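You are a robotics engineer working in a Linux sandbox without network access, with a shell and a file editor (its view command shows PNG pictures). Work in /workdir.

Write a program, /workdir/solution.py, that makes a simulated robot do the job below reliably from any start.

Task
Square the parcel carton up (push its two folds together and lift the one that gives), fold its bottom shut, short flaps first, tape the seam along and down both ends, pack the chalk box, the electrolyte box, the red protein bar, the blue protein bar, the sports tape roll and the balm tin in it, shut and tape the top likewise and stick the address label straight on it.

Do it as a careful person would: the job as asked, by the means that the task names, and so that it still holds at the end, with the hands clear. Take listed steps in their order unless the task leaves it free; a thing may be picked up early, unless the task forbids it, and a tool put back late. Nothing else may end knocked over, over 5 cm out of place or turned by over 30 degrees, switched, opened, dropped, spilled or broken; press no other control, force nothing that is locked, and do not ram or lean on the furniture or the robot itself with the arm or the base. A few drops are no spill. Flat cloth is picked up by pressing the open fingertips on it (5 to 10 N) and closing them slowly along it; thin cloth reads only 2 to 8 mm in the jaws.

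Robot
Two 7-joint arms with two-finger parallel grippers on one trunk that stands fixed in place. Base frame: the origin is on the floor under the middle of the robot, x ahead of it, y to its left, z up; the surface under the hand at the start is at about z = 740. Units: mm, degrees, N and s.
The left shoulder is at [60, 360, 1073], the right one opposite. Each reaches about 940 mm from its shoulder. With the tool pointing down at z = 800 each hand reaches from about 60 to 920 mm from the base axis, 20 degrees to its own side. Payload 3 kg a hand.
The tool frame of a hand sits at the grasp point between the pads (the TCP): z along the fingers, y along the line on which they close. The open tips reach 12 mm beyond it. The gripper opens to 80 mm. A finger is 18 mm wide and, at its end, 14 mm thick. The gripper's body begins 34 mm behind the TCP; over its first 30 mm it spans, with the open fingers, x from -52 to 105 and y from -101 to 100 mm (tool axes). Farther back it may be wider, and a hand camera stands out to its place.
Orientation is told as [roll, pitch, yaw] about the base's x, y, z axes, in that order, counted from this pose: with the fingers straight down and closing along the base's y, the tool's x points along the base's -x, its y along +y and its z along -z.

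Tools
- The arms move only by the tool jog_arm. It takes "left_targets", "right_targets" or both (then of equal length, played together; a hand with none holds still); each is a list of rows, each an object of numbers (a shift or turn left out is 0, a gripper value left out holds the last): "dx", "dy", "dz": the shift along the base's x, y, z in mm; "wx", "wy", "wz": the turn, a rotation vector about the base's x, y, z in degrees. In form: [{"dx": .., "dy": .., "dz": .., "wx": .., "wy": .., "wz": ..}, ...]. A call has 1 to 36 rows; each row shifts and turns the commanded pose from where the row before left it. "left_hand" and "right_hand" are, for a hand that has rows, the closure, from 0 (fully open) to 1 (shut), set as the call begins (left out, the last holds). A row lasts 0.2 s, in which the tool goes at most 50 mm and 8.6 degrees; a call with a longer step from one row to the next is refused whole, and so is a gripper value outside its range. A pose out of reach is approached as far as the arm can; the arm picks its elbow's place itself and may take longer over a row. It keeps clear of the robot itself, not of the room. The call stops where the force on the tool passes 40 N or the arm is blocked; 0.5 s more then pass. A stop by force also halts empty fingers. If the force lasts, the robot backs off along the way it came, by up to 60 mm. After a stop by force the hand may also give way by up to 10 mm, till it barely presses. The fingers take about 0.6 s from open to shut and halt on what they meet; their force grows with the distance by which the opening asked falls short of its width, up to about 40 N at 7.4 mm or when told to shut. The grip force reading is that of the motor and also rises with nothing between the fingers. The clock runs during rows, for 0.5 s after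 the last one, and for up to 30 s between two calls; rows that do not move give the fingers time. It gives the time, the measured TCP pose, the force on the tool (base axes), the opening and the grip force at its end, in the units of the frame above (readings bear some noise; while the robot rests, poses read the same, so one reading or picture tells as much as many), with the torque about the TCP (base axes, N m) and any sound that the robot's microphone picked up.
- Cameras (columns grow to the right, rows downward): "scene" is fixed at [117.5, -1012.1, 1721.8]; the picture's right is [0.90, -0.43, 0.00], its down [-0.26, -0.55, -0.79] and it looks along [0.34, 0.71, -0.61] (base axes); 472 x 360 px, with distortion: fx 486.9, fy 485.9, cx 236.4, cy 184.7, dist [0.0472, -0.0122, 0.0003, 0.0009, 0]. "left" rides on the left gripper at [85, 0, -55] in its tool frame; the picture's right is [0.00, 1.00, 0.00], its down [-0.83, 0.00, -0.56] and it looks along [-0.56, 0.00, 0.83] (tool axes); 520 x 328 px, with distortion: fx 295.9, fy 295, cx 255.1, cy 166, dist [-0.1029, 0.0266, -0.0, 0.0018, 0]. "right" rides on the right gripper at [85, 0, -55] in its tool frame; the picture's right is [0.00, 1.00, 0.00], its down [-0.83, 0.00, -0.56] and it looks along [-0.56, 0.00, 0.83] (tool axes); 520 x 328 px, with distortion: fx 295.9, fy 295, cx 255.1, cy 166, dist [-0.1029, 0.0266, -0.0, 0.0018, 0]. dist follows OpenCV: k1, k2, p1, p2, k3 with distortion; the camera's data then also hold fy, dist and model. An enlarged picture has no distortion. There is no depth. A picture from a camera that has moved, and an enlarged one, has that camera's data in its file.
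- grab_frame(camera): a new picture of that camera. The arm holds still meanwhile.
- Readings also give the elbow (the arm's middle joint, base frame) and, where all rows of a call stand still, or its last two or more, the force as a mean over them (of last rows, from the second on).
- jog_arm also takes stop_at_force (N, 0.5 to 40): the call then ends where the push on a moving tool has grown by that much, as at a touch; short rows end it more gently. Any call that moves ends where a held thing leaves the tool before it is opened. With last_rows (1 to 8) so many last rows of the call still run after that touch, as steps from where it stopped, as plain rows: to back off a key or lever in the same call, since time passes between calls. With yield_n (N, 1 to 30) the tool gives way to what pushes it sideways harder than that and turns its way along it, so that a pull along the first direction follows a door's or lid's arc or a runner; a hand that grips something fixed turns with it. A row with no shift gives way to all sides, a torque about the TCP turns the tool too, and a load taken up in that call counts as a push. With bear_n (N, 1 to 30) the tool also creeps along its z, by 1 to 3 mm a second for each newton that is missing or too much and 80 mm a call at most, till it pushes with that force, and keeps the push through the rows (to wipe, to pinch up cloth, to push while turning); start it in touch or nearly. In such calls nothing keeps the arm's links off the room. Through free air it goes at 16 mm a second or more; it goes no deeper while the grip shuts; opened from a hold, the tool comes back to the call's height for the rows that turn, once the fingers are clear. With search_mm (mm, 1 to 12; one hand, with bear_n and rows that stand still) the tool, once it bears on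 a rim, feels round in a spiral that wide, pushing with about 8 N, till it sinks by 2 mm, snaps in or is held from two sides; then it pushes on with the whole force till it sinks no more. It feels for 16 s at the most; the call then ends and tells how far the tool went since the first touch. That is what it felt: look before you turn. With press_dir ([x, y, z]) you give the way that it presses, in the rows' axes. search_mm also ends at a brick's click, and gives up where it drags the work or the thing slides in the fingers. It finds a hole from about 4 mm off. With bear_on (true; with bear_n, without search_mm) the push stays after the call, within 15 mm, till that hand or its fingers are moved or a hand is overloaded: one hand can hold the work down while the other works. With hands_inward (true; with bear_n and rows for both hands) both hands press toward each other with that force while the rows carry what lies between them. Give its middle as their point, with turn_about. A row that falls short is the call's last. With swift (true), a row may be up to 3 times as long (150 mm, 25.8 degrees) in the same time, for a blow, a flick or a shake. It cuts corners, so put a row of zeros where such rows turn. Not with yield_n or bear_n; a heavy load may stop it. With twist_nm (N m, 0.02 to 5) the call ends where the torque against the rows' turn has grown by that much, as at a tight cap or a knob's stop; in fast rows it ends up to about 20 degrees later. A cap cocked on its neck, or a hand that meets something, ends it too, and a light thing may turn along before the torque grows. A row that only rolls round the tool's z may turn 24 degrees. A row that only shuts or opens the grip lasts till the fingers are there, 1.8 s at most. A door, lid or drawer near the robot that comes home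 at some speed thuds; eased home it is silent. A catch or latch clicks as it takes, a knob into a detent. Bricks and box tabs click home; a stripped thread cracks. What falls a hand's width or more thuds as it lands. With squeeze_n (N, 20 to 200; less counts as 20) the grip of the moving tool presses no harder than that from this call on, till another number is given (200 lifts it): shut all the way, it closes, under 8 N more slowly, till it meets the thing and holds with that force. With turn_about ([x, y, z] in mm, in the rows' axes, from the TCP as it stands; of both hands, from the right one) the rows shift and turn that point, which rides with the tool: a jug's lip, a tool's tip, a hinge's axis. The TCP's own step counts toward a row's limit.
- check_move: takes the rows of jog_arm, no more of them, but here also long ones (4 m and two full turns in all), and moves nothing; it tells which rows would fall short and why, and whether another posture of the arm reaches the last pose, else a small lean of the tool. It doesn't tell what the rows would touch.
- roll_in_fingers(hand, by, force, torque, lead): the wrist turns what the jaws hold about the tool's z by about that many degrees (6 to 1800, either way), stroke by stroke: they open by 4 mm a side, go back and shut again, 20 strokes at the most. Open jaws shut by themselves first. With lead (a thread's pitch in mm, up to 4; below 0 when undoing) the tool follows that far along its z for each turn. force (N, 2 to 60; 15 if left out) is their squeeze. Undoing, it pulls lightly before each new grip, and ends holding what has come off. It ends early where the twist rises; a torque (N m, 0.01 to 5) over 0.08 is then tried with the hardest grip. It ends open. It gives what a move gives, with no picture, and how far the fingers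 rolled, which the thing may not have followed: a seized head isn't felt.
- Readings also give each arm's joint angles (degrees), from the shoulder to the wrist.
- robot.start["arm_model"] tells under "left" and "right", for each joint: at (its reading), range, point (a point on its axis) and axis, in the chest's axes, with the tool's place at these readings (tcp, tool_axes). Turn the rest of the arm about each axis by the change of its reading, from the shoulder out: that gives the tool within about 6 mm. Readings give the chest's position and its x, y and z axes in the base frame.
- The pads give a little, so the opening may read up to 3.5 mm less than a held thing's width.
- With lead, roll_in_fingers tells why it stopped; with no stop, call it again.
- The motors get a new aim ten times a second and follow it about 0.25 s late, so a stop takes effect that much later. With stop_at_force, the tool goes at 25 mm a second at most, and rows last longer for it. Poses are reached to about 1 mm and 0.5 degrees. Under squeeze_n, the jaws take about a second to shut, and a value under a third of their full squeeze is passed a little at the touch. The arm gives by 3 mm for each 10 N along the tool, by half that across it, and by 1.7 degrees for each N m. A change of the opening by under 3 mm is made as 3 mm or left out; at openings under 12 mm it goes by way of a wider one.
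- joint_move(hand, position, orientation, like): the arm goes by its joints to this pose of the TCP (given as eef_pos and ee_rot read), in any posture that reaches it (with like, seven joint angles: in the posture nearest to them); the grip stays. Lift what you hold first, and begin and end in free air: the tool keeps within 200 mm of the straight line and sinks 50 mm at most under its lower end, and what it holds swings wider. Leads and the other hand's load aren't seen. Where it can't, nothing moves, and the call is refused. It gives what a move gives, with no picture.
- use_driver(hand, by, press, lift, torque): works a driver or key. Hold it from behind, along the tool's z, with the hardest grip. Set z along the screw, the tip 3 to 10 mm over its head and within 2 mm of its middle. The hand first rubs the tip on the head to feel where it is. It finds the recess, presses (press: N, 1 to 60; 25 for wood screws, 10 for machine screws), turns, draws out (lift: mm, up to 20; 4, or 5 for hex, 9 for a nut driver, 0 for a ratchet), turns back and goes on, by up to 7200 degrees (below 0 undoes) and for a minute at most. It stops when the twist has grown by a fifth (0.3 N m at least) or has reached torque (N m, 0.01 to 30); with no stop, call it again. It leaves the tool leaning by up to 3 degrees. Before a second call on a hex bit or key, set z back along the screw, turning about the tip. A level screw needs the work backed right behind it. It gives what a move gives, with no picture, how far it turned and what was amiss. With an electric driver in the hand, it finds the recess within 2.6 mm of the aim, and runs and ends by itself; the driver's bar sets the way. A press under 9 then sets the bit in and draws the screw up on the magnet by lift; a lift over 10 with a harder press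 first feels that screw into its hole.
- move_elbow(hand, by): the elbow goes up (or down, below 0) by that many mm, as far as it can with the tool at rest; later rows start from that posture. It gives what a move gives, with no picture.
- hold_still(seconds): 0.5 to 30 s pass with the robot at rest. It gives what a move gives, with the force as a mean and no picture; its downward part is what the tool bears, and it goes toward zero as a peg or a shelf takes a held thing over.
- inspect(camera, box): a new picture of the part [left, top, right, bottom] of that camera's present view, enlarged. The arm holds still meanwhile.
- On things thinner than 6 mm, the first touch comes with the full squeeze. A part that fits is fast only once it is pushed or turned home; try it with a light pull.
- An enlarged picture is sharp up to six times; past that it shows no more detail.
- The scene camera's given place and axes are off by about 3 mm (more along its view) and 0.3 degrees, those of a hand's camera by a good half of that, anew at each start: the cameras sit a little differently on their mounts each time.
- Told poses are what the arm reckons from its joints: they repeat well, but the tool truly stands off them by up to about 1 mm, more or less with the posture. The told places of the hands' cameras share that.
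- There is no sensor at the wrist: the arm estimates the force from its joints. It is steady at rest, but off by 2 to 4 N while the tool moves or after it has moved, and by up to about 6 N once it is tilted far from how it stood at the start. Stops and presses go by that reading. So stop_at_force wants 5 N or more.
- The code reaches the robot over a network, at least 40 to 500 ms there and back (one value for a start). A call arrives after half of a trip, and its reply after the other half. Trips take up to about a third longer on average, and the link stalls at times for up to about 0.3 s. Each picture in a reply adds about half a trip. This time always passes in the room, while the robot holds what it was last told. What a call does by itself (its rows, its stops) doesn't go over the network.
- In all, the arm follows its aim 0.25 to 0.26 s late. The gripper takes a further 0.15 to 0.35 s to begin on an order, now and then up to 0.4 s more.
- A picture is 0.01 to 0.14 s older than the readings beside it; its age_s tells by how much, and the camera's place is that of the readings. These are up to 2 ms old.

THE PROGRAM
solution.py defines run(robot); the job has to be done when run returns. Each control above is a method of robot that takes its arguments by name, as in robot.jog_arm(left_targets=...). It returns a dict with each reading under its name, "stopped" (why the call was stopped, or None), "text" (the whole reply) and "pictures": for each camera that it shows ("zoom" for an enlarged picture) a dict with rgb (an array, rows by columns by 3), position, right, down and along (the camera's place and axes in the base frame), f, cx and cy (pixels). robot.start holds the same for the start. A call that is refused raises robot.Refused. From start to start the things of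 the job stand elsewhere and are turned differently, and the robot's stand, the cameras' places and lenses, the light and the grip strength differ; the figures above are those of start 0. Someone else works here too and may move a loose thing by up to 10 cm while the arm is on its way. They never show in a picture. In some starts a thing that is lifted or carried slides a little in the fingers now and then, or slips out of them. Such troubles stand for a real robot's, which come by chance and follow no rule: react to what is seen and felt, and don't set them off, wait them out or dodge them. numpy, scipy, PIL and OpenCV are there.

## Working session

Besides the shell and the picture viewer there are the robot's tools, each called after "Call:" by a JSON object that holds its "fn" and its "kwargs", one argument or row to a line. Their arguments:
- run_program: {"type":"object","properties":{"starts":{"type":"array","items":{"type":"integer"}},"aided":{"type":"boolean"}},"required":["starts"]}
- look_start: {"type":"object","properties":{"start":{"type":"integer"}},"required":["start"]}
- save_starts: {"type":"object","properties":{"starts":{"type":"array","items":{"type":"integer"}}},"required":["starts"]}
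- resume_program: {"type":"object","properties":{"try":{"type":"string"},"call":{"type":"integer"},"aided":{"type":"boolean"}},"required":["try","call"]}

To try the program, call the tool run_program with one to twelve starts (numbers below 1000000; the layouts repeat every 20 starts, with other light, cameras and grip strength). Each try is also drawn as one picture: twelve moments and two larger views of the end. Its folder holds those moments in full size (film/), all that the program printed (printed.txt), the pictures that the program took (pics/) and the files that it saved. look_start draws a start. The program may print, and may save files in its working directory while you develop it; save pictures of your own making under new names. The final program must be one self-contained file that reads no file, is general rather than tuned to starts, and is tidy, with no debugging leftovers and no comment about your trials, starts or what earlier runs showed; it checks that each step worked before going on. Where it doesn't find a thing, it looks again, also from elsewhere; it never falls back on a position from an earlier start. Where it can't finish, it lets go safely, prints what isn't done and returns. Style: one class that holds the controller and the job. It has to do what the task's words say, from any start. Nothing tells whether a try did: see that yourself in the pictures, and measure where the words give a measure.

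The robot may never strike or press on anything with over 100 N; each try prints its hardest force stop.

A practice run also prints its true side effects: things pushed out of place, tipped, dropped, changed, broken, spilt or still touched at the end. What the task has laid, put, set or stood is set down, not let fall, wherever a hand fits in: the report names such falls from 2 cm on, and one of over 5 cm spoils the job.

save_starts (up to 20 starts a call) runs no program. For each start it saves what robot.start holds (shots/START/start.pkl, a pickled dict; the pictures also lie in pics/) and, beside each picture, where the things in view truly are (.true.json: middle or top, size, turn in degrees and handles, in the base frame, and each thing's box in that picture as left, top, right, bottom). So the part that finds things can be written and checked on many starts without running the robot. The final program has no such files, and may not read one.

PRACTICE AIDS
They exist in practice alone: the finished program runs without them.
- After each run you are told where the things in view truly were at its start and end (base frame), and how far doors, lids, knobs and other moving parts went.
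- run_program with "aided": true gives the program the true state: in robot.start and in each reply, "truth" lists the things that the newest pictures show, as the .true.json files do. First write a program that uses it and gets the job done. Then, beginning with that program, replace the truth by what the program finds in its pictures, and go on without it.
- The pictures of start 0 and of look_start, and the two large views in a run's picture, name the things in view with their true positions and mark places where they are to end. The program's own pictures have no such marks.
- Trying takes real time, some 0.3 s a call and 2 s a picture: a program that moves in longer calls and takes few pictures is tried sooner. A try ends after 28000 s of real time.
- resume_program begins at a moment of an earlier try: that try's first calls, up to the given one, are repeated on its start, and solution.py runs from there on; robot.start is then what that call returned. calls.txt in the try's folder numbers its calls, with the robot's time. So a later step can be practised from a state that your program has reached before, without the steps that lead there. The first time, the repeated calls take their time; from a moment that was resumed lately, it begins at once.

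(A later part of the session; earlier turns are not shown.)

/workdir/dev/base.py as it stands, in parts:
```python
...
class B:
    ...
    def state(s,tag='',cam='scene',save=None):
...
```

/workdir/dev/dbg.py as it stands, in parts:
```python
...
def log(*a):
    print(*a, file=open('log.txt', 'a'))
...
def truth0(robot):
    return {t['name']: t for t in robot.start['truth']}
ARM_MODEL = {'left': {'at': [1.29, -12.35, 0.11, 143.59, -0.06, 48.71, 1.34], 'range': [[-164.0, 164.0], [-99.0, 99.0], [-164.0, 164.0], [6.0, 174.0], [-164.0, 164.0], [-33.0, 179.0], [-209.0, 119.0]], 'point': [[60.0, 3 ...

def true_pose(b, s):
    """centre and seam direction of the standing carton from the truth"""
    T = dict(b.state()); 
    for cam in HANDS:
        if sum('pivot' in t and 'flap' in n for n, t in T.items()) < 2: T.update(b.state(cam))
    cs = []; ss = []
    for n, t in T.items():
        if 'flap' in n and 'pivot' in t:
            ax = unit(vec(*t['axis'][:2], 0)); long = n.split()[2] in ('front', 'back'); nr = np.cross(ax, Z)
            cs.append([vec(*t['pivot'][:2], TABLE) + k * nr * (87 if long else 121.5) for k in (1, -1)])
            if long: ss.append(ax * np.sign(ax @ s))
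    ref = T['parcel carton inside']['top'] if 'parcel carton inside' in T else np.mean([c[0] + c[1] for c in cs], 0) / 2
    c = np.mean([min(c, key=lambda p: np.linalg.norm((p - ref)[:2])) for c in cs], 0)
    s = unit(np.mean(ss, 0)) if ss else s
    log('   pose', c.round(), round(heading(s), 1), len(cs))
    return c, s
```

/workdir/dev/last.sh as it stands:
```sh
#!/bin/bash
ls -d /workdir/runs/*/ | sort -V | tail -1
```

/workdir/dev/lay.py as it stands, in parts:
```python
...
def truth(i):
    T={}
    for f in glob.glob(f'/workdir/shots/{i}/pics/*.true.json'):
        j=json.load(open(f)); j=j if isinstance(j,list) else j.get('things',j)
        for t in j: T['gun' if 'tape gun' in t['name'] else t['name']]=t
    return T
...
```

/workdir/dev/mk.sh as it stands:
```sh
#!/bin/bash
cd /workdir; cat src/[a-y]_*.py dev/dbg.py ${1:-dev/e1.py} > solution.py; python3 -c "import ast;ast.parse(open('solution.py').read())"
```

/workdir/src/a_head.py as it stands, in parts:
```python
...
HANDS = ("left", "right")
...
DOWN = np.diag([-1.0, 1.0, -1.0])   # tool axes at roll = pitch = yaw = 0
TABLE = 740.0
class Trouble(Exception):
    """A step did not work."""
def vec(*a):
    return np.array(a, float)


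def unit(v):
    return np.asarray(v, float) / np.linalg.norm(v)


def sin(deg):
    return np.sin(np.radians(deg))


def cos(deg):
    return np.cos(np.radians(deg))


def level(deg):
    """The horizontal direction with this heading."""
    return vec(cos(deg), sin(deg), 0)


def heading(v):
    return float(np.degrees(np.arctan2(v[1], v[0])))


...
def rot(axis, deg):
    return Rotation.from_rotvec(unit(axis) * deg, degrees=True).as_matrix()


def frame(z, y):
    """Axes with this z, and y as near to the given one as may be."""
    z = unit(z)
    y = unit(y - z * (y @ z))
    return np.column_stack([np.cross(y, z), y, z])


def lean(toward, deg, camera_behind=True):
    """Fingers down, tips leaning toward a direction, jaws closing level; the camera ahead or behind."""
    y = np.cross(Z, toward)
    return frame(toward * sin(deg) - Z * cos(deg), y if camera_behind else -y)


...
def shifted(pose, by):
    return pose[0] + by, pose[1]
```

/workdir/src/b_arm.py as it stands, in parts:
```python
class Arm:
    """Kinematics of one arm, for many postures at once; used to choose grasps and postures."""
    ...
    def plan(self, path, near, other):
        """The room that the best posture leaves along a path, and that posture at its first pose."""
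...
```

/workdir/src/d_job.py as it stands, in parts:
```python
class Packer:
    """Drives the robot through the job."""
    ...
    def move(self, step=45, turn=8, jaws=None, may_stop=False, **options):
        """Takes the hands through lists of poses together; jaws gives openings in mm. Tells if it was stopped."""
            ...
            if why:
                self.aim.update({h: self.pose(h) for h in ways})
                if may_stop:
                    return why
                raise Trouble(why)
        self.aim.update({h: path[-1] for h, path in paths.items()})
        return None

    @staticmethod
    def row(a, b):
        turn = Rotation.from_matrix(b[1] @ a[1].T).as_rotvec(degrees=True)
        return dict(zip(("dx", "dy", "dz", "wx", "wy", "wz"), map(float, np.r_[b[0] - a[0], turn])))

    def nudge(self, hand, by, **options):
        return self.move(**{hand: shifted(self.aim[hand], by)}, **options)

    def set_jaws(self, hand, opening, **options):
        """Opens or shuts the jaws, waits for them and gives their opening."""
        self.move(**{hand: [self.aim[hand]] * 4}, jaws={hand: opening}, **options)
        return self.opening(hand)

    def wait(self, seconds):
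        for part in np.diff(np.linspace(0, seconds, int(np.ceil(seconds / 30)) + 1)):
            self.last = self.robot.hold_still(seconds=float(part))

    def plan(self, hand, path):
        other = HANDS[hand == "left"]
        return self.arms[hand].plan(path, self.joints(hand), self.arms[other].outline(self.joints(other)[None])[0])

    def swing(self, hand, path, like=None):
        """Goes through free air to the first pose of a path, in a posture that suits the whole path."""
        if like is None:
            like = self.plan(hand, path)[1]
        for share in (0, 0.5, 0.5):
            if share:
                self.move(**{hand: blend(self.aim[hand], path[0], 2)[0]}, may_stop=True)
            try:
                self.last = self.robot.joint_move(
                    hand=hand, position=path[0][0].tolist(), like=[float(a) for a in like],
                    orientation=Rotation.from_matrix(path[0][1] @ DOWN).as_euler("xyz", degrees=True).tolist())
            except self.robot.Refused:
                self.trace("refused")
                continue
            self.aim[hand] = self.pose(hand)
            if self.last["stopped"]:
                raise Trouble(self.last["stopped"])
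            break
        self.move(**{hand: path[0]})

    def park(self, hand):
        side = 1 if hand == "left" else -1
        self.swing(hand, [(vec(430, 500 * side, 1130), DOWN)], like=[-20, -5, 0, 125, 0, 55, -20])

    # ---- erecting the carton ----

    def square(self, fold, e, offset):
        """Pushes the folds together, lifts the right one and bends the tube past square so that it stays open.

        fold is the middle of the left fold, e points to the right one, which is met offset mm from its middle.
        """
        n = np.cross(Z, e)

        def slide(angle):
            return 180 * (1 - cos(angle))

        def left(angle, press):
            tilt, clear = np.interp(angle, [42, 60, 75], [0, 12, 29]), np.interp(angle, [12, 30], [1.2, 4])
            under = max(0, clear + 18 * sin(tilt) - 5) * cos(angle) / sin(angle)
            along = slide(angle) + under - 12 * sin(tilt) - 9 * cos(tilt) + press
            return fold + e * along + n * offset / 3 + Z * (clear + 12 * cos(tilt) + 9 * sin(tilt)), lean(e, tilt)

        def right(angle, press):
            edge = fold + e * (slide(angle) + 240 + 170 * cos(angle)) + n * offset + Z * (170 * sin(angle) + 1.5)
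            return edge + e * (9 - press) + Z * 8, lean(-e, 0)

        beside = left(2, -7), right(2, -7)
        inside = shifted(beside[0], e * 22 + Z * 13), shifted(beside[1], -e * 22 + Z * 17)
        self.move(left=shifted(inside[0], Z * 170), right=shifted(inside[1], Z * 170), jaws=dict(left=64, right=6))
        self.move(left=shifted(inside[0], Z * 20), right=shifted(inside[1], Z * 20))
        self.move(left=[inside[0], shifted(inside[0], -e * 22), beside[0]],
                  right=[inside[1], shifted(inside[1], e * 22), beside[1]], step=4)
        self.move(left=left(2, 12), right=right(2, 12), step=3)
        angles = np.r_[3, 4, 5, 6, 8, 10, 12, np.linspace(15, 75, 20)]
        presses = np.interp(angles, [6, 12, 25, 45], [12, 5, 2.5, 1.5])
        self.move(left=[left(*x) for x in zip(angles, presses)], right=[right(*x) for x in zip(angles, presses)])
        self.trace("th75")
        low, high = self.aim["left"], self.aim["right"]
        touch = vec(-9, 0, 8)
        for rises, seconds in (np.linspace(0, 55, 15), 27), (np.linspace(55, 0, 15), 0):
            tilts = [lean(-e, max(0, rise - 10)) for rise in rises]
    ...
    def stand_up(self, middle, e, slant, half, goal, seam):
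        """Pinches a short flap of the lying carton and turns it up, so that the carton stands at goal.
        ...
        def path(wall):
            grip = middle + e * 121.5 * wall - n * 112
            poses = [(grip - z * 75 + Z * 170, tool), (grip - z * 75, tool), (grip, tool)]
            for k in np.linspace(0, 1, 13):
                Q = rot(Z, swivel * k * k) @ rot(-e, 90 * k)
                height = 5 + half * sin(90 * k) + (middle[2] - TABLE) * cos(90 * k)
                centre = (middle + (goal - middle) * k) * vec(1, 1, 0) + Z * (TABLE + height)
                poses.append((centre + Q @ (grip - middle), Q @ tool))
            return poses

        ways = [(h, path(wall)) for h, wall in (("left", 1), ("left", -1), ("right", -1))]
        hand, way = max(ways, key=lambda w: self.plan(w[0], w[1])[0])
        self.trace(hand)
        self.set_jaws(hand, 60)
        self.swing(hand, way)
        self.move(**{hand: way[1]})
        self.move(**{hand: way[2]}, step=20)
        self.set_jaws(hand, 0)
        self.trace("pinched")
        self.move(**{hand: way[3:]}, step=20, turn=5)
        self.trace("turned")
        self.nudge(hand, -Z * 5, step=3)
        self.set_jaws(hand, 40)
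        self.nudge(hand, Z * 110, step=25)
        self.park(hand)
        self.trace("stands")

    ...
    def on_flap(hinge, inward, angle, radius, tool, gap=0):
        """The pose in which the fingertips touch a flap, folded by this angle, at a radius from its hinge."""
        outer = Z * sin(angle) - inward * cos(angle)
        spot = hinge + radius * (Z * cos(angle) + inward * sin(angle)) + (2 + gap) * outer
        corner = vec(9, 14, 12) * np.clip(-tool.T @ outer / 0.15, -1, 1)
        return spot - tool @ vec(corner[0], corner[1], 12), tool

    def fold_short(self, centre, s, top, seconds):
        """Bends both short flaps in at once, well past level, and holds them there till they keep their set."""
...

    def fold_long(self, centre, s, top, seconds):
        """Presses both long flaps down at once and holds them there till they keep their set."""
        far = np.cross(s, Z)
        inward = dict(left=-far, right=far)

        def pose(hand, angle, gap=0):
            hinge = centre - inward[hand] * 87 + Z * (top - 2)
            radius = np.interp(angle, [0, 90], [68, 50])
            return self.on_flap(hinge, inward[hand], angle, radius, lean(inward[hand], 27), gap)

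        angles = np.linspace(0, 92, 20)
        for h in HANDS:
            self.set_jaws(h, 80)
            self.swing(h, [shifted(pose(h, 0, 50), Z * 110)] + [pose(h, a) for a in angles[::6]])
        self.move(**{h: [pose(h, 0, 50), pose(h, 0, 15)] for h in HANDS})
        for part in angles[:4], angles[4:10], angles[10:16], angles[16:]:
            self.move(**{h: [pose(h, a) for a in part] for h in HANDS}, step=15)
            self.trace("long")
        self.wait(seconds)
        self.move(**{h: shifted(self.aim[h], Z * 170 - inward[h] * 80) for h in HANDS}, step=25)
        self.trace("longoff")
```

```bash
cd /workdir && cat $(dev/last.sh)/log.txt
```

```text
120 t115 [386, -61, 876] -50.0 90 fbf=-5 kbf=-1 kw=92 lbf=118 lw=88 rbf=115 rw=88 L [2,-5,2] o0 m3 R [-2,3,4] o0 m52
max t117 [383, -59, 876] -51.0 90 kbf=-1 kw=92 lbf=137 lw=88 rbf=131 rw=88 L [14,-17,11] o0 m11 R [-9,10,8] o0 m53
held1 t119 [383, -59, 876] -51.0 90 kbf=-1 kw=92 lbf=140 lw=88 rbf=131 rw=88 L [12,-16,10] o0 m11 R [-8,10,7] o0 m53
rest t122 [382, -59, 876] -51.0 90 fbf=-2 kbf=-1 kw=92 lbf=79 lw=88 rbf=75 rw=88 L [-1,2,-1] o0 m27 R [1,-1,1] o0 m55
max t126 [381, -59, 876] -51.0 90 kbf=-1 kw=92 lbf=147 lw=88 rbf=134 rw=88 L [12,-16,7] o0 m11 R [-11,11,10] o0 m52
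held30 t157 [381, -59, 876] -51.0 90 kbf=-1 kw=92 lbf=147 lw=88 rbf=140 rw=88 L [10,-15,7] o0 m11 R [-10,10,8] o0 m52
rest t160 [381, -59, 876] -52.0 90 fbf=-2 kbf=-1 kw=92 lbf=90 lw=88 rbf=85 rw=88 L [-1,0,-2] o0 m26 R [1,-1,0] o0 m55
max t164 [382, -60, 876] -51.0 90 kbf=-1 kw=91 lbf=147 lw=89 rbf=141 rw=89 L [12,-17,9] o0 m11 R [-8,10,8] o0 m52
held30 t195 [382, -60, 876] -51.0 90 kbf=-1 kw=91 lbf=147 lw=89 rbf=143 rw=89 L [12,-15,9] o0 m11 R [-8,10,7] o0 m52
rest t198 [381, -60, 876] -51.0 90 fbf=-2 kbf=-1 kw=92 lbf=90 lw=88 rbf=87 rw=88 L [-2,0,-1] o0 m26 R [1,-1,1] o0 m55
max t202 [381, -60, 876] -51.0 90 kbf=-1 kw=92 lbf=147 lw=88 rbf=141 rw=88 L [13,-16,10] o0 m10 R [-8,9,9] o0 m53
held30 t234 [381, -60, 876] -51.0 90 kbf=-1 kw=92 lbf=147 lw=88 rbf=142 rw=88 L [13,-14,10] o0 m10 R [-9,9,8] o0 m52
rest t236 [381, -60, 876] -51.0 90 fbf=-2 kbf=-1 kw=92 lbf=90 lw=88 rbf=87 rw=88 L [-1,1,0] o0 m26 R [2,0,2] o0 m55
max t241 [381, -61, 876] -51.0 90 kbf=-1 kw=92 lbf=147 lw=88 rbf=138 rw=88 L [12,-16,10] o0 m11 R [-9,7,10] o0 m52
held60 t303 [381, -61, 876] -51.0 90 kbf=-1 kw=92 lbf=147 lw=88 rbf=140 rw=88 L [11,-14,11] o0 m11 R [-9,8,9] o0 m52
rest t306 [380, -61, 876] -51.0 90 fbf=-2 kbf=-1 kw=92 lbf=90 lw=88 rbf=87 rw=88 L [0,1,-2] o0 m26 R [1,-1,0] o0 m55
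```

```bash
cd /workdir
cat dev/lay.py; cat dev/col.py | head -80; cat dev/ortho.py
```

```text
import json,glob,numpy as np
def truth(i):
    T={}
    for f in glob.glob(f'/workdir/shots/{i}/pics/*.true.json'):
        j=json.load(open(f)); j=j if isinstance(j,list) else j.get('things',j)
        for t in j: T['gun' if 'tape gun' in t['name'] else t['name']]=t
    return T
ITEMS=('chalk box','electrolyte box','red protein bar','blue protein bar','sports tape roll','balm tin')
if __name__=='__main__':
  for i in range(20):
    T=truth(i); c=T['parcel carton']; y=np.radians(c['yaw']); e=np.array([np.cos(y),np.sin(y)]); n=np.array([-e[1],e[0]]); f=np.array(c['centre'][:2])+85*e
    loc=lambda p:(int((np.array(p[:2])-f)@e),int((np.array(p[:2])-f)@n))
    g=T.get('gun'); s=''
    if g:
        a=np.radians(g['yaw']); u=np.array([np.cos(a),np.sin(a)]); v=np.array([-u[1],u[0]]); gc=np.array(g['centre'][:2])
        s=f"{g['name']} yaw {g['yaw']:.0f} at {gc.astype(int)} roll {loc(gc+35*u+8.5*v)} hend {loc(gc-153*u-17.5*v)}"
    it=sorted(loc(T[k]['centre']) for k in ITEMS if k in T)[::-1][:3]
    print(i,f.astype(int),int(c['yaw']),s,'items',it,'feeder',loc(T['label feeder']['centre']) if 'label feeder' in T else None)
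import numpy as np
from kin import *
from base import *
def seg(a,b,n): return a[:,None]+(b-a)[:,None]*np.linspace(0,1,n)[None,:,None]
HAND=np.array([[0,y,z,32] for y in (-72,-36,0,36,72) for z in (-62,-78)]+[[92,0,-65,22],[60,0,-85,10],[-36,0,-62,20],[0,0,-5,14],[55,0,-125,32]],float)
def spheres(arm,q):
    """(n,k,3) centres and (k,) radii"""
    x,R,P,A=bfk(arm,q); fd=P[:,4]-P[:,3]; f=A[:,4]*np.sign((A[:,4]*fd).sum(1))[:,None]; z=R[:,:,2]
    parts=[(seg(P[:,0]-V(0,0,300),P[:,0],4),68),(seg(P[:,0]-A[:,1]*60,P[:,0]+A[:,1]*60,2),62),(seg(P[:,0],P[:,0]+(P[:,2]-P[:,0])*.8,4),60),
      (seg(P[:,3]-A[:,3]*50,P[:,3]+A[:,3]*50,3),60),(seg(P[:,4]-f*340,P[:,4]-f*210,3),60),(seg(P[:,4]-f*170+A[:,5]*65,P[:,4]-f*50+A[:,5]*80,3),36),
      (seg(P[:,4]-A[:,5]*5,P[:,4]+A[:,5]*70,2),54),(seg(x-z*245,x-z*130,3),48)]
    C=np.concatenate([p for p,r in parts]+[x[:,None]+np.einsum('nij,kj->nki',R,HAND[:,:3])],1)
    return C,np.concatenate([np.full(p.shape[1],r) for p,r in parts]+[HAND[:,3]])
GUN=np.array([[u,-17.5,0,20] for u in (-140,-110,-80,-50)]+[[35+28*np.cos(t),8.5+28*np.sin(t),0,36] for t in np.arange(6)*1.047]+[[135,-40,0,28],[95,-30,0,30]],float)
def gun_spheres(roller,s,alpha):
    a=np.radians(alpha); u=-Z*np.cos(a)+s*np.sin(a); v=-s*np.cos(a)-Z*np.sin(a)
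    return roller+(GUN[:,:3]-V(141.5,-50.5,0))@np.array([u,v,np.cross(u,v)]),GUN[:,3]
def gap(Ca,ra,Cb,rb):
    return (np.linalg.norm(Ca[...,:,None,:]-Cb[...,None,:,:],axis=-1)-ra[:,None]-rb[None,:]).min((-1,-2))
def follow(h,path,q0=None,null=0.03):
    s=ARM[h]; q=s.at[None].copy() if q0 is None else np.radians(q0).reshape(-1,7)
    x,R,_,_=s.fk(q[0]); p=x; out=[];E=[]
    for p1,R1 in path:
        rv=Rot.from_matrix(R1@R.T).as_rotvec(); k=int(max(1,np.linalg.norm(p1-p)/50,np.linalg.norm(rv)/0.2))
        for i in range(1,k+1): q,e,P=bik(s,p+(p1-p)*i/k,Rot.from_rotvec(rv*i/k).as_matrix()@R,q,it=6,null=null)
        out.append(q[0]); E.append(e[0]); p,R=p1,R1
    return np.array(out),np.array(E)
def postures(h,p,R,n=40,seed=0,null=0.03):
    s=ARM[h]; q=np.random.default_rng(seed).uniform(s.lo*0.7,s.hi*0.7,(n,7)); q[:,0]*=.6; q[:,2]*=.6
    q,e,P=bik(s,p,R,q,it=40,null=null); m=np.degrees(np.minimum(q-s.lo,s.hi-q)).min(1)
    ok=(e<1)&(P[:,3,2]>1050); return q[ok],m[ok]
def carry(h,path,q,null=0.03):
    s=ARM[h]; p,R=path[0]; out=[]; m=np.full(len(q),99.)
    for p1,R1 in path:
        rv=Rot.from_matrix(R1@R.T).as_rotvec(); k=int(max(1,np.linalg.norm(p1-p)/60,np.linalg.norm(rv)/0.25))
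        for i in range(1,k+1):
            q,e,P=bik(s,p+(p1-p)*i/k,Rot.from_rotvec(rv*i/k).as_matrix()@R,q,it=6,null=null)
            m=np.minimum(m,np.degrees(np.minimum(q-s.lo,s.hi-q)).min(1)-np.maximum(0,e-1))
        out.append(q); p,R=p1,R1
    return np.array(out),m
import numpy as np, cv2, json
from PIL import Image
def load(name):
    p=json.load(open(name+'.json')); p={k:(np.array(v) if isinstance(v,list) else v) for k,v in p.items()}
    p['rgb']=np.array(Image.open(name+'.png').convert('RGB')); return p
def project(p,P):
    d=np.asarray(P,float)-p['position']; z=d@p['along']; x=d@p['right']/z; y=d@p['down']/z
    if 'dist' in p:
        k1,k2,p1,p2,k3=p['dist']; r2=x*x+y*y; g=1+r2*(k1+r2*(k2+r2*k3))
        x,y=x*g+2*p1*x*y+p2*(r2+2*x*x), y*g+p1*(r2+2*y*y)+2*p2*x*y
    return np.stack([p['cx']+p['f']*x,p['cy']+p.get('fy',p['f'])*y],-1)
def ortho(p,o,u,v,ur,vr,s=4,grid=10):
    U,W=np.meshgrid(np.arange(ur[0],ur[1],1/s),np.arange(vr[1],vr[0],-1/s))
    uv=project(p,np.array(o)+U[...,None]*np.array(u)+W[...,None]*np.array(v)).astype(np.float32)
    im=cv2.remap(p['rgb'],uv[...,0],uv[...,1],cv2.INTER_CUBIC)
    im=(255*(im/255.)**0.7).astype(np.uint8)
    if grid:
        ov=im.copy()
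        for g in range(int(np.ceil(ur[0]/grid))*grid,int(ur[1]),grid):
            cv2.line(ov,(int((g-ur[0])*s),0),(int((g-ur[0])*s),im.shape[0]),(0,255,0),1)
        for g in range(int(np.ceil(vr[0]/grid))*grid,int(vr[1]),grid):
            cv2.line(ov,(0,int((vr[1]-g)*s)),(im.shape[1],int((vr[1]-g)*s)),(0,255,0),1)
        im=cv2.addWeighted(im,0.8,ov,0.2,0)
        for g in range(int(np.ceil(ur[0]/grid/2))*grid*2,int(ur[1]),2*grid): cv2.putText(im,str(g),(int((g-ur[0])*s),10),0,0.35,(255,255,0))
        for g in range(int(np.ceil(vr[0]/grid/2))*grid*2,int(vr[1]),2*grid): cv2.putText(im,str(g),(0,int((vr[1]-g)*s)),0,0.35,(255,255,0))
    return im
```

```bash
cd /workdir && cat > dev/k3.py <<'EOF'
import sys; sys.path.insert(0,'dev')
exec(open('src/a_head.py').read()); exec(open('src/b_arm.py').read()); exec(open('src/d_job.py').read())
src=open('dev/dbg.py').read(); exec([l for l in src.split('\n') if l.startswith('ARM_MODEL')][0])
A={h:Arm(ARM_MODEL[h],vec(0,0,1073.2)) for h in HANDS}
NEAR=np.radians([-20, -5, 0, 125, 0, 55, -20]); FAR=np.array([[5000,0,0.]])
def gun_pose(roller,s,alpha,tilt=28,u=-45):
    G=rot(Y,-tilt)@np.diag([1.,-1,-1]); r=G.T@vec(141.5-u,-33,0)
    uu=-Z*cos(alpha)+s*sin(alpha); v=-s*cos(alpha)-Z*sin(alpha)
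    R=np.column_stack([uu,v,np.cross(uu,v)])@G
    return roller-R@r,R
def paths(c,sig,top):
    s=level(sig); far=np.cross(s,Z); inward=dict(left=-s,right=s); P={}
    def sh(hand, angle, gap=0):
        z = inward[hand] * sin(42) - Z * cos(42)
        hinge = c - inward[hand] * 121.5 + far * 22 + Z * (top - 6)
        return Packer.on_flap(hinge, inward[hand], angle, np.interp(angle, [0, 70, 135], [70, 58, 42]), frame(z, np.cross(z, -far)), gap)
    for h in HANDS: P['sh'+h[0]]=(h,[sh(h,0,30),sh(h,45),sh(h,90),sh(h,125),shifted(sh(h,125),Z*120-inward[h]*20)])
    Rh=lean(-far,24,False); hold=c+Z*(top+8); Rl=lean(-s,25,True); st=c+s*85+Z*(top+15)
    P['hold']=('left',[(hold+Z*130,Rh),(hold,Rh),(hold+Z*130+s*60,Rh),(st+Z*130,Rl),(st,Rl)])
    Rp=lean(s,70,False)
    def pin(k,a,out=0):
        Q=rot(s,-a*k); return c+far*87*k+Z*(top-2)-s*(98+out)+Q@Z*68,Q@Rp
    P['pin']=('right',[pin(-1,0,55),pin(-1,0),pin(-1,68),pin(-1,38,55),pin(1,0,55),pin(1,0),pin(1,68),pin(1,48,55)])
    ro=lambda u,h,a: gun_pose(c+s*u+Z*(top+h),s,a)
    P['tape']=('right',[ro(-170,-55,12),ro(-135,-55,12),ro(-135,12,12),ro(-30,12,5),ro(120,12,-47),ro(135,-55,-50),ro(145,-55,-30),ro(190,0,-30)])
    return P
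if __name__=='__main__':
  for top in (189,105):
    for sig in (100,115,130):
      for x,y in ((450,-100),(450,20),(520,-40),(590,-100),(590,20)):
        P=paths(vec(x,y,TABLE),sig,top)
        print(top,sig,x,y,' '.join(f'{k}:{A[h].plan(p,NEAR,FAR)[0]:.0f}' for k,(h,p) in P.items()),flush=True)
EOF
time python3 dev/k3.py
```

```text
189 100 450 -100 shl:25 shr:32 hold:33 pin:17 tape:13
189 100 450 20 shl:18 shr:36 hold:23 pin:19 tape:12
189 100 520 -40 shl:32 shr:47 hold:37 pin:23 tape:17
189 100 590 -100 shl:47 shr:58 hold:44 pin:20 tape:25
189 100 590 20 shl:42 shr:63 hold:44 pin:11 tape:18
189 115 450 -100 shl:18 shr:41 hold:28 pin:32 tape:1
189 115 450 20 shl:7 shr:47 hold:18 pin:23 tape:-60
189 115 520 -40 shl:22 shr:57 hold:32 pin:23 tape:27
189 115 590 -100 shl:37 shr:67 hold:48 pin:19 tape:6
189 115 590 20 shl:30 shr:62 hold:38 pin:10 tape:30
189 130 450 -100 shl:17 shr:50 hold:25 pin:40 tape:13
189 130 450 20 shl:16 shr:57 hold:16 pin:28 tape:1
189 130 520 -40 shl:23 shr:67 hold:28 pin:24 tape:7
189 130 590 -100 shl:34 shr:53 hold:41 pin:-199 tape:22
189 130 590 20 shl:23 shr:45 hold:34 pin:-201 tape:25
105 100 450 -100 shl:27 shr:32 hold:33 pin:19 tape:0
105 100 450 20 shl:18 shr:36 hold:23 pin:21 tape:-192
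105 100 520 -40 shl:33 shr:47 hold:36 pin:29 tape:11
105 100 590 -100 shl:43 shr:59 hold:43 pin:25 tape:14
105 100 590 20 shl:42 shr:59 hold:43 pin:17 tape:13
105 115 450 -100 shl:24 shr:41 hold:29 pin:33 tape:14
105 115 450 20 shl:10 shr:47 hold:19 pin:29 tape:12
105 115 520 -40 shl:26 shr:57 hold:32 pin:28 tape:17
105 115 590 -100 shl:41 shr:58 hold:40 pin:22 tape:26
105 115 590 20 shl:32 shr:53 hold:37 pin:14 tape:19
105 130 450 -100 shl:20 shr:50 hold:26 pin:38 tape:11
105 130 450 20 shl:11 shr:56 hold:14 pin:32 tape:22
105 130 520 -40 shl:19 shr:58 hold:28 pin:28 tape:25
105 130 590 -100 shl:34 shr:44 hold:36 pin:-54 tape:4
105 130 590 20 shl:28 shr:38 hold:34 pin:-53 tape:22
real	0m6.036s
user	0m6.047s
sys	0m0.056s
```

```bash
cd /workdir && cat > /tmp/k4.py <<'EOF'
import sys; sys.path.insert(0,'dev')
from k3 import *
TP=np.radians([-65,70,85,125,-120,18,65])
for top in (189,105):
    for sig in (100,115,130):
      for x,y in ((450,-100),(450,20),(520,-40),(590,-100),(590,20)):
        P=paths(vec(x,y,TABLE),sig,top); r,q=A['right'].plan(P['tape'][1],TP,FAR)
        print(top,sig,x,y,round(r),q.round())
EOF
python3 /tmp/k4.py
```

```text
189 100 450 -100 12 [-120.   68.  101.  160. -133.   24.   83.]
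189 100 450 20 12 [ -99.   70.  105.  162. -135.   45.   97.]
189 100 520 -40 22 [ -98.   69.   98.  150. -135.   35.   89.]
189 100 590 -100 29 [ -93.   67.   91.  136. -132.   25.   81.]
189 100 590 20 24 [ -78.   68.   93.  137. -136.   40.   92.]
189 115 450 -100 18 [-103.   64.   90.  145. -122.    9.   65.]
189 115 450 20 26 [ -87.   68.   95.  146. -133.   27.   83.]
189 115 520 -40 31 [ -85.   66.   88.  134. -126.   16.   71.]
189 115 590 -100 32 [ -79.   62.   79.  121. -108.    6.   53.]
189 115 590 20 32 [ -67.   67.   84.  120. -125.   19.   73.]
189 130 450 -100 13 [  -8.   -6.    9.  140.   99.   40. -113.]
189 130 450 20 22 [ -73.   64.   84.  131. -117.    9.   60.]
189 130 520 -40 7 [ -55.   39.   57.  113. -107.  -22.   66.]
189 130 590 -100 22 [ -50.   26.   59.  114.   76.   22. -102.]
189 130 590 20 25 [-53.  60.  70. 110. -72.   1.  20.]
105 100 450 -100 8 [-115.   78.   83.  160. -152.   30.   83.]
105 100 450 20 10 [ -93.   75.   88.  162. -154.   50.  100.]
105 100 520 -40 11 [ -94.   77.   84.  150. -152.   39.   92.]
105 100 590 -100 15 [ -90.   77.   81.  135. -147.   28.   84.]
105 100 590 20 13 [ -75.   72.   83.  136. -151.   41.   99.]
105 115 450 -100 14 [ -98.   71.   79.  143. -145.   11.   77.]
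105 115 450 20 13 [ -83.   78.   82.  146. -150.   31.   85.]
105 115 520 -40 19 [ -82.   77.   79.  133. -142.   20.   75.]
105 115 590 -100 26 [ -73.   67.   71.  115. -136.    4.   75.]
105 115 590 20 21 [ -65.   76.   78.  118. -141.   21.   78.]
105 130 450 -100 12 [ -80.   63.   69.  130. -113.   -6.   44.]
105 130 450 20 22 [ -68.   70.   76.  127. -140.    9.   76.]
105 130 520 -40 25 [ -62.   64.   66.  115. -118.   -5.   57.]
105 130 590 -100 4 [ -41.   54.   41.   90. -121.  -29.   75.]
105 130 590 20 26 [-48.  68.  63. 103. -98.  -2.  39.]
```

```bash
cd /workdir && cat > /tmp/k5.py <<'EOF'
import sys; sys.path.insert(0,'dev')
from k3 import *
from lay import truth
for i in range(20):
    T=truth(i); g=T.get('gun')
    if not g: print(i,'no gun'); continue
    ax=rot(Z,g['yaw']); out=[]
    for tilt in (24,10,0):
        R=ax@rot(Y,-tilt)@np.diag([1.,-1,-1]); p=vec(*g['centre'])+ax@vec(-45,-17.5,0)
        r,q=A['right'].plan([(p+Z*150,R),(p,R)],NEAR,FAR); out.append(f'{r:.0f} {q.round().astype(int).tolist()}' if tilt==24 else f'{r:.0f}')
    print(i,g['centre'],g['yaw'],*out)
EOF
python3 /tmp/k5.py
```

```text
0 no gun
1 [530.0, -363.0, 769.0] -13.0 12 [-8, -8, -1, 162, -48, 2, -129] 16 22
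2 [637.0, -306.0, 769.0] 2.0 33 [-57, 14, 54, 141, -54, 10, -137] 35 35
3 no gun
4 no gun
5 no gun
6 no gun
7 no gun
8 no gun
9 no gun
10 [587.0, -356.0, 769.0] 2.0 27 [-98, 65, 89, 147, -96, 53, -126] 24 35
11 no gun
12 no gun
13 no gun
14 [613.0, -200.0, 769.0] -5.0 32 [-22, 8, 34, 142, -53, 14, -114] 36 42
15 [673.0, -353.0, 769.0] 3.0 35 [-60, 22, 53, 135, -54, 13, -145] 34 35
16 no gun
17 no gun
18 no gun
19 no gun
```

```bash
cd /workdir && for r in runs/040* runs/043*; do echo $r; sed -n '/^def run/,$p' $r/solution.py; cat $r/log.txt | cut -c1-200 | head -40; done
```

```text
runs/040_start2
def run(robot):
    b=B(robot); GT=gun_tool(tilt=19.5)
    s=hz(92.2); W=V(607,-143,929)-s*1.75
    P=lambda a,h,al=5: gun_pose(W+s*a+Z*h,s,al,GT)
    def st(tag,pic=True):
        snd=[l for l in b.last['text'].split('\n') if 'heard' in l]
        T=b.state(tag); g=T.get('red tape gun'); log('     ',g and (g['centre'],g['yaw'],g['tilt']),b.last['right_ft_torque'],b.last['right_opening'],snd,[k for k in T if 'tape' in k and k not in('red tape gun','sports tape roll')])
        if pic: b.snap('scene',tag,[170,110,350,230])
    b.go(right=P(-30,-50),step=15); b.go(right=P(-14,-50),step=5)
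    b.go(right=P(-8,-50),step=2,load=True); st('a-8',0)
    b.go(right=P(-8,0),step=6,load=True); st('h0',0)
    b.go(right=[P(-8,10),P(-6,16),P(4,17),P(14,16)],step=4,load=True); st('edge',0)
    for h in (13,11): b.go(right=P(14,h,10),step=2,load=True); st(f'h{h}',0)
    for a in (30,60,90): b.go(right=P(a,11,10),step=6,load=True); st(f't{a}',0)
    p,R=b.cmd['left']
    b.go(left=[(p+Z*30+s*10,R),(p+Z*100+s*200,R),(V(560,380,1150),R)],step=15); st('left_off')
    for a in (130,170,210): b.go(right=P(a,11,10),step=8,load=True); st(f't{a}')
a-8 c [516.0, -24.0, 876.0] -88.0 90 fbf=90.3 ftf=0.7 kbf=90.3 kw=90.4 lbf=90.0 lw=89.6 rbf=90.0 rw=89.6 FL [-1, 0, 12] FR [2, -4, -4]
      ([610.0, -217.0, 1014.0], 106.0, 89) [-0.42, -0.22, -0.07] 22.0 [] []
h0 c [516.0, -24.0, 876.0] -88.0 90 fbf=90.3 ftf=0.7 kbf=90.3 kw=90.4 lbf=90.0 lw=89.6 rbf=90.0 rw=89.6 FL [-1, 0, 12] FR [1, -3, -5]
      ([610.0, -216.0, 1064.0], 105.0, 89) [-0.3, -0.2, -0.26] 22.0 [] []
edge c [516.0, -24.0, 876.0] -88.0 90 fbf=90.3 ftf=0.7 kbf=90.3 kw=90.4 lbf=90.0 lw=89.6 rbf=90.0 rw=89.6 FL [-1, -2, 12] FR [2, 0, -4]
      ([610.0, -193.0, 1080.0], 103.0, 89) [0.1, -0.23, -0.12] 22.0 [] []
h13 c [516.0, -24.0, 876.0] -88.0 90 fbf=90.3 ftf=0.7 kbf=90.3 kw=90.4 lbf=90.0 lw=89.6 rbf=90.0 rw=89.6 FL [-1, -1, 12] FR [2, 1, -2]
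      ([610.0, -204.0, 1072.0], 97.0, 89) [0.09, -0.13, -0.2] 22.0 ['heard: rip'] []
h11 c [516.0, -24.0, 876.0] -88.0 90 fbf=90.3 ftf=0.7 kbf=90.3 kw=90.4 lbf=90.0 lw=89.6 rbf=90.0 rw=89.6 FL [-1, -1, 11] FR [2, 0, 3]
      ([610.0, -204.0, 1071.0], 96.0, 89) [0.27, -0.27, -0.28] 22.0 [] []
t30 c [516.0, -24.0, 876.0] -88.0 90 fbf=90.3 ftf=0.7 kbf=90.3 kw=90.4 lbf=90.0 lw=89.6 rbf=90.0 rw=89.6 FL [-1, -1, 12] FR [2, -2, 3]
      ([609.0, -188.0, 1071.0], 98.0, 89) [0.33, -0.12, -0.14] 22.0 ['heard: rip'] []
t60 c [516.0, -24.0, 876.0] -88.0 90 fbf=90.3 ftf=0.7 kbf=90.3 kw=90.4 lbf=90.0 lw=89.6 rbf=90.0 rw=89.6 FL [-1, -1, 11] FR [0, -2, 2]
      ([608.0, -158.0, 1071.0], 97.0, 89) [0.37, -0.25, -0.01] 22.0 ['heard: rip'] []
t90 c [516.0, -24.0, 876.0] -88.0 90 fbf=90.3 ftf=0.7 kbf=90.3 kw=90.4 lbf=90.0 lw=89.6 rbf=90.0 rw=89.6 FL [-1, -1, 11] FR [2, -2, 2]
      ([606.0, -129.0, 1071.0], 97.0, 89) [0.28, -0.44, -0.02] 22.0 ['heard: rip'] []
left_off c [516.0, -24.0, 876.0] -88.0 90 fbf=90.3 kbf=90.3 kw=90.4 lbf=90.0 rbf=90.0 rw=89.6 FL [-3, 1, 0] FR [2, 0, 2]
      ([606.0, -128.0, 1071.0], 97.0, 89) [0.28, -0.38, -0.22] 22.0 [] []
t130 c [516.0, -24.0, 876.0] -88.0 90 fbf=90.3 kbf=90.3 kw=90.4 lbf=90.0 rbf=90.0 rw=89.6 FL [-3, 0, 0] FR [2, -2, 3]
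      ([605.0, -88.0, 1071.0], 97.0, 89) [0.45, -0.27, -0.11] 22.0 ['heard: rip'] []
t170 c [516.0, -24.0, 876.0] -88.0 90 fbf=90.2 kbf=90.3 kw=90.4 lbf=90.0 rbf=90.0 rw=89.6 FL [-3, 0, 0] FR [1, -2, 3]
      ([604.0, -48.0, 1071.0], 97.0, 89) [0.4, -0.29, -0.12] 22.0 ['heard: rip'] []
t210 c [516.0, -24.0, 876.0] -88.0 90 fbf=90.2 kbf=90.3 kw=90.4 lbf=90.0 lw=89.6 rbf=90.0 FL [-3, 0, 1] FR [1, -2, 4]
      ([602.0, -8.0, 1071.0], 97.0, 89) [0.47, -0.19, -0.06] 22.0 ['heard: rip'] []
runs/043_start2
def run(robot):
    b=B(robot); GT=gun_tool(tilt=19.5)
    s=hz(92.2); W=V(607,-143,929)-s*1.75
    P=lambda a,h,al=5: gun_pose(W+s*a+Z*h,s,al,GT)
    def st(tag,pic=True):
        snd=[l for l in b.last['text'].split('\n') if 'heard' in l]
        T=b.state(tag); g=T.get('red tape gun'); log('     ',g and (g['centre'],g['yaw'],g['tilt']),b.last['right_ft_torque'],b.last['right_opening'],snd,T['parcel carton inside']['top'] if 'parcel carton inside' in T else None)
        if pic: b.snap('left',tag,box=[150,60,370,270])
    b.cmd['right']=P(255,-55,-47)
    for i,(a,h) in enumerate(((265,-55),(280,-50),(300,-30),(310,20),(310,80))):
        b.go(right=P(a,h,-47),step=5,load=True); st(f'p{i}')
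    log(b.last['text'])
    b.go(right=P(150,150,-20),load=True); st('p5')
p0 c [516.0, -29.0, 876.0] -88.0 90 fbf=90.2 kbf=90.3 kw=90.4 lbf=90.0 lw=89.6 rbf=90.0 FL [0, -4, 2] FR [2, 0, -4]
      ([595.0, 189.0, 1006.0], -89.0, 89) [0.26, 0.01, -0.3] 22.0 [] [603.0, -26.0, 921.0]
p1 c [516.0, -29.0, 876.0] -88.0 90 fbf=90.2 kbf=90.3 kw=90.4 lbf=90.0 lw=89.6 FL [0, -4, 2] FR [1, 0, -4]
      ([596.0, 204.0, 1010.0], -89.0, 89) [0.31, -0.07, -0.4] 22.0 [] [603.0, -26.0, 921.0]
p2 c [516.0, -29.0, 876.0] -88.0 90 fbf=90.2 kbf=90.3 kw=90.4 lbf=90.0 lw=89.6 FL [0, -4, 2] FR [1, 0, -5]
      ([595.0, 223.0, 1030.0], -89.0, 89) [0.19, -0.1, -0.31] 22.0 [] [603.0, -26.0, 921.0]
p3 c [516.0, -29.0, 876.0] -88.0 90 fbf=90.2 kbf=90.3 kw=90.4 lbf=90.0 lw=89.6 FL [0, -4, 2] FR [2, 1, -6]
      ([594.0, 234.0, 1081.0], -89.0, 89) [0.2, -0.32, -0.35] 22.0 [] [603.0, -26.0, 921.0]
p4 c [516.0, -29.0, 876.0] -88.0 90 fbf=90.2 kbf=90.3 kw=90.4 lbf=90.0 lw=89.6 FL [-1, -4, 1] FR [1, 1, -7]
      ([595.0, 234.0, 1140.0], -89.0, 89) [0.22, -0.25, -0.48] 22.0 ['heard: snap'] [603.0, -26.0, 921.0]
clock: 202.9
left_eef_pos: [508.2, 475.5, 933.8]
left_ee_rot: [-173.3, 66.9, -70.3]
left_wrist_force: [-0.6, -4.3, 1.4]
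left_ft_torque: [-0.09, 0.12, -0.2]
left_opening: 64.5
left_grasp_force: 0.0
left_joint angles: [-31.3, 42.4, -10.8, 116.1, 75.2, 127.6, 17.9]
left_elbow: [284.9, 515.0, 1251.9]
right_eef_pos: [592.4, 278.9, 1159.5]
right_ee_rot: [72.7, 39.7, -113.9]
right_wrist_force: [1.1, 1.3, -6.7]
right_ft_torque: [0.22, -0.25, -0.48]
right_opening: 22.0
right_grasp_force: 23.3
right_joint angles: [64.1, 46.3, -4.4, 57.3, -77.2, 70.7, -129.0]
right_elbow: [189.9, -106.0, 1232.1]
right joints allow a turn about the tool's z of: [250.0, -80.0]
chest position: [0.2, 0.0, 1073.0]
chest axes: [[1.0, 0.0, -0.0001], [0.0, 1.0, -0.0001], [0.0001, 0.0001, 1.0]]
heard: snap
p5 c [516.0, -29.0, 876.0] -88.0 90 fbf=90.2 kbf=90.3 kw=90.4 lbf=90.0 lw=89.6 rbf=90.0 FL [0, -5, 1] FR [2, -1, -4]
      ([604.0, 7.0, 1227.0], -90.0, 89) [0.25, 0.09, -0.14] 22.0 [] None
```

```bash
cd /workdir && python3 - <<'EOF'
s=open('src/d_job.py').read()
i=s.index('    def fold_long(')
s=s[:i]+'''    @staticmethod
    def astride(centre, s, top, height):
        """The left hand's pose over both long flaps, near the left end of the seam."""
        return centre + s * 85 + Z * (top + 14.7 + height), lean(-s, 25)

    def fold_long(self, centre, s, top):
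        """Holds the short flaps down, creases each long flap by its end and leaves the left hand holding all shut."""
        far = np.cross(s, Z)

        def hold(height):
            return centre + Z * (top + 7.5 + height), lean(-far, 24, False)

        def pinch(side, angle, out=0):
            turn = rot(s, -angle * side)
            return centre + far * 87 * side + Z * (top - 2) - s * (98 + out) + turn @ Z * 68, turn @ lean(s, 70, False)

        def crease(side, start, end):
            self.move(right=[pinch(side, angle) for angle in np.linspace(start, end, 8)[1:]], step=15)

        def take(side):
            self.move(right=pinch(side, 0, 50), jaws=dict(right=44))
            self.move(right=pinch(side, 0), step=20)
            if not 1 < self.set_jaws("right", 0) < 8:
                raise Trouble("the long flap is not in the fingers")

        def let_go(side, angle):
            self.set_jaws("right", 30)
            self.move(right=pinch(side, angle, 55), step=15)

        self.set_jaws("left", 80)
        self.swing("left", [hold(130), hold(0), self.astride(centre, s, top, 130), self.astride(centre, s, top, 0)])
        self.swing("right", [shifted(pinch(-1, 0, 90), Z * 40), pinch(-1, 0), pinch(-1, 68), pinch(1, 0), pinch(1, 68)])
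        take(-1)
        self.move(left=hold(45))
        self.move(left=hold(0), step=8)
        self.trace("hold")
        crease(-1, 0, 40)
        self.trace("f40")
        self.move(left=[shifted(hold(60), s * 10 + far * 15), shifted(hold(130), s * 60 + far * 20),
                        self.astride(centre, s, top, 130)])
        crease(-1, 40, 68)
        self.wait(15)
        crease(-1, 68, 40)
        let_go(-1, 40)
        self.trace("f1")
        take(1)
        crease(1, 0, 68)
        self.wait(5)
        crease(1, 68, 45)
        self.move(left=self.astride(centre, s, top, 75))
        self.move(left=self.astride(centre, s, top, 44), step=8)
        self.trace("f2")
        let_go(1, 45)
        self.move(left=self.astride(centre, s, top, 0), step=6, jaws=dict(left=66))
        self.move(left=self.astride(centre, s, top, -7), step=3)
        self.nudge("right", Z * 100 - s * 60)
        self.trace("shut")

    # ---- taping ----

    def take_gun(self, centre, yaw):
        """Lifts the tape gun by its handle, which comes to rest against the back of the hand."""
        axes = rot(Z, yaw)
        grip = centre + axes @ GUN_GRIP, axes @ GUN_TOOL
        self.set_jaws("right", 56)
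        self.swing("right", [shifted(grip, Z * 150), grip])
        self.move(right=shifted(grip, Z * 35))
        self.move(right=grip, step=10)
        self.set_jaws("right", 0)
        self.trace("gripped", "right")
        self.nudge("right", Z * 30, step=5)
        self.nudge("right", Z * 250, step=20)
        self.trace("lifted", "right")
'''
open('src/d_job.py','w').write(s)
h=open('src/a_head.py').read()
h+='''

GUN_GRIP = vec(-45, -17.5, 0)       # in the gun's axes: x toward the roller, y toward the blade's side, z up
GUN_ROLLER = vec(141.5, -50.5, 0)
GUN_TOOL = rot(Y, -24) @ np.diag([1.0, -1.0, -1.0])
'''
open('src/a_head.py','w').write(h)
d=open('dev/dbg.py').read()
i=d.index('def true_pose')
d=d[:i]+'''def look_at(b, hand, target, along, dist):
    cam = frame(unit(along), np.cross(along, Z) * -1 if abs(unit(along)[2]) < 0.99 else Y); R = cam @ frame(vec(-0.56, 0, 0.83), Y).T
    return target - unit(along) * dist - R @ vec(85, 0, -55), R
def true_pose(b, s, near, hand='right'):
    """centre and seam direction of the standing carton from the truth"""
    T = dict(b.state())
    if sum('pivot' in t and 'flap' in n for n, t in T.items()) < 2:
        b.swing(hand, [(near + vec(60, 0, 450), DOWN)]); T.update(b.state(hand)); b.nudge(hand, vec(0, 250 if hand == 'left' else -250, 0))
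    cs = []; ss = []
    for n, t in T.items():
        if 'flap' in n and 'pivot' in t:
            ax = unit(vec(*t['axis'][:2], 0)); long = n.split()[2] in ('front', 'back'); nr = np.cross(ax, Z)
            cs.append([vec(*t['pivot'][:2], TABLE) + k * nr * (87 if long else 121.5) for k in (1, -1)])
            if long: ss.append(ax * np.sign(ax @ s))
    c = np.mean([min(c, key=lambda p: np.linalg.norm((p - near)[:2])) for c in cs], 0)
    s = unit(np.mean(ss, 0)) if ss else s
    log('   pose', c.round(1), round(heading(s), 1), len(cs))
    return c, s
def true_gun(b, near):
    for d in (vec(60, 0, 350), vec(160, 0, 350), vec(0, -60, 380), vec(120, 60, 420)):
        b.swing('right', [(near + d, DOWN)]); g = b.state('right').get('red tape gun') or b.state().get('red tape gun')
        if g: log('   gun', g['centre'], g['yaw']); return vec(*g['centre']), g['yaw']
'''
open('dev/dbg.py','w').write(d)
EOF
cat > dev/e1.py <<'EOF'
def run(robot):
    b=Packer(robot); c=truth0(robot)['parcel carton']; e=level(c['yaw']); n=np.cross(Z,e); f=vec(*c['centre'][:2],TABLE)+85*e
    try:
        A=b.square(f-205*e,e,-30)+e*12; b.trace('squared')
        b.park('left'); b.park('right')
        th=86; mid=A+120*e+85*(e*cos(th)+Z*sin(th))+Z*2
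        goal=vec(np.clip(f[0],470,580),np.clip(f[1],-90,0),TABLE)
        b.stand_up(mid,e,th,136,goal,115)
        c,s=true_pose(b,level(115),goal)
        b.fold_short(c,s,189,20)
        b.park('left'); b.park('right')
        c,s=true_pose(b,s,c)
        b.fold_long(c,s,189)
        c,s=true_pose(b,s,c)
        g,yaw=true_gun(b,f+e*300)
        b.take_gun(g,yaw)
    except Trouble as t: log('TROUBLE',t); b.trace('x')
EOF
python3 - <<'EOF'
s=open('/workdir/src/d_job.py').read()
s=s.replace('''        self.nudge(hand, Z * 110, step=25)
        self.park(hand)''','''        self.nudge(hand, Z * 45, step=25)
        self.nudge(hand, Z * 50, may_stop=True)
        self.park(hand)''')
s=s.replace('''            return poses

        ways''','''            return poses + [shifted(poses[-1], Z * 50)]

        ways''').replace("self.move(**{hand: way[3:]}, step=20, turn=5)","self.move(**{hand: way[3:-1]}, step=20, turn=5)")
open('/workdir/src/d_job.py','w').write(s)
EOF
dev/mk.sh
```

```text
(no output)
```

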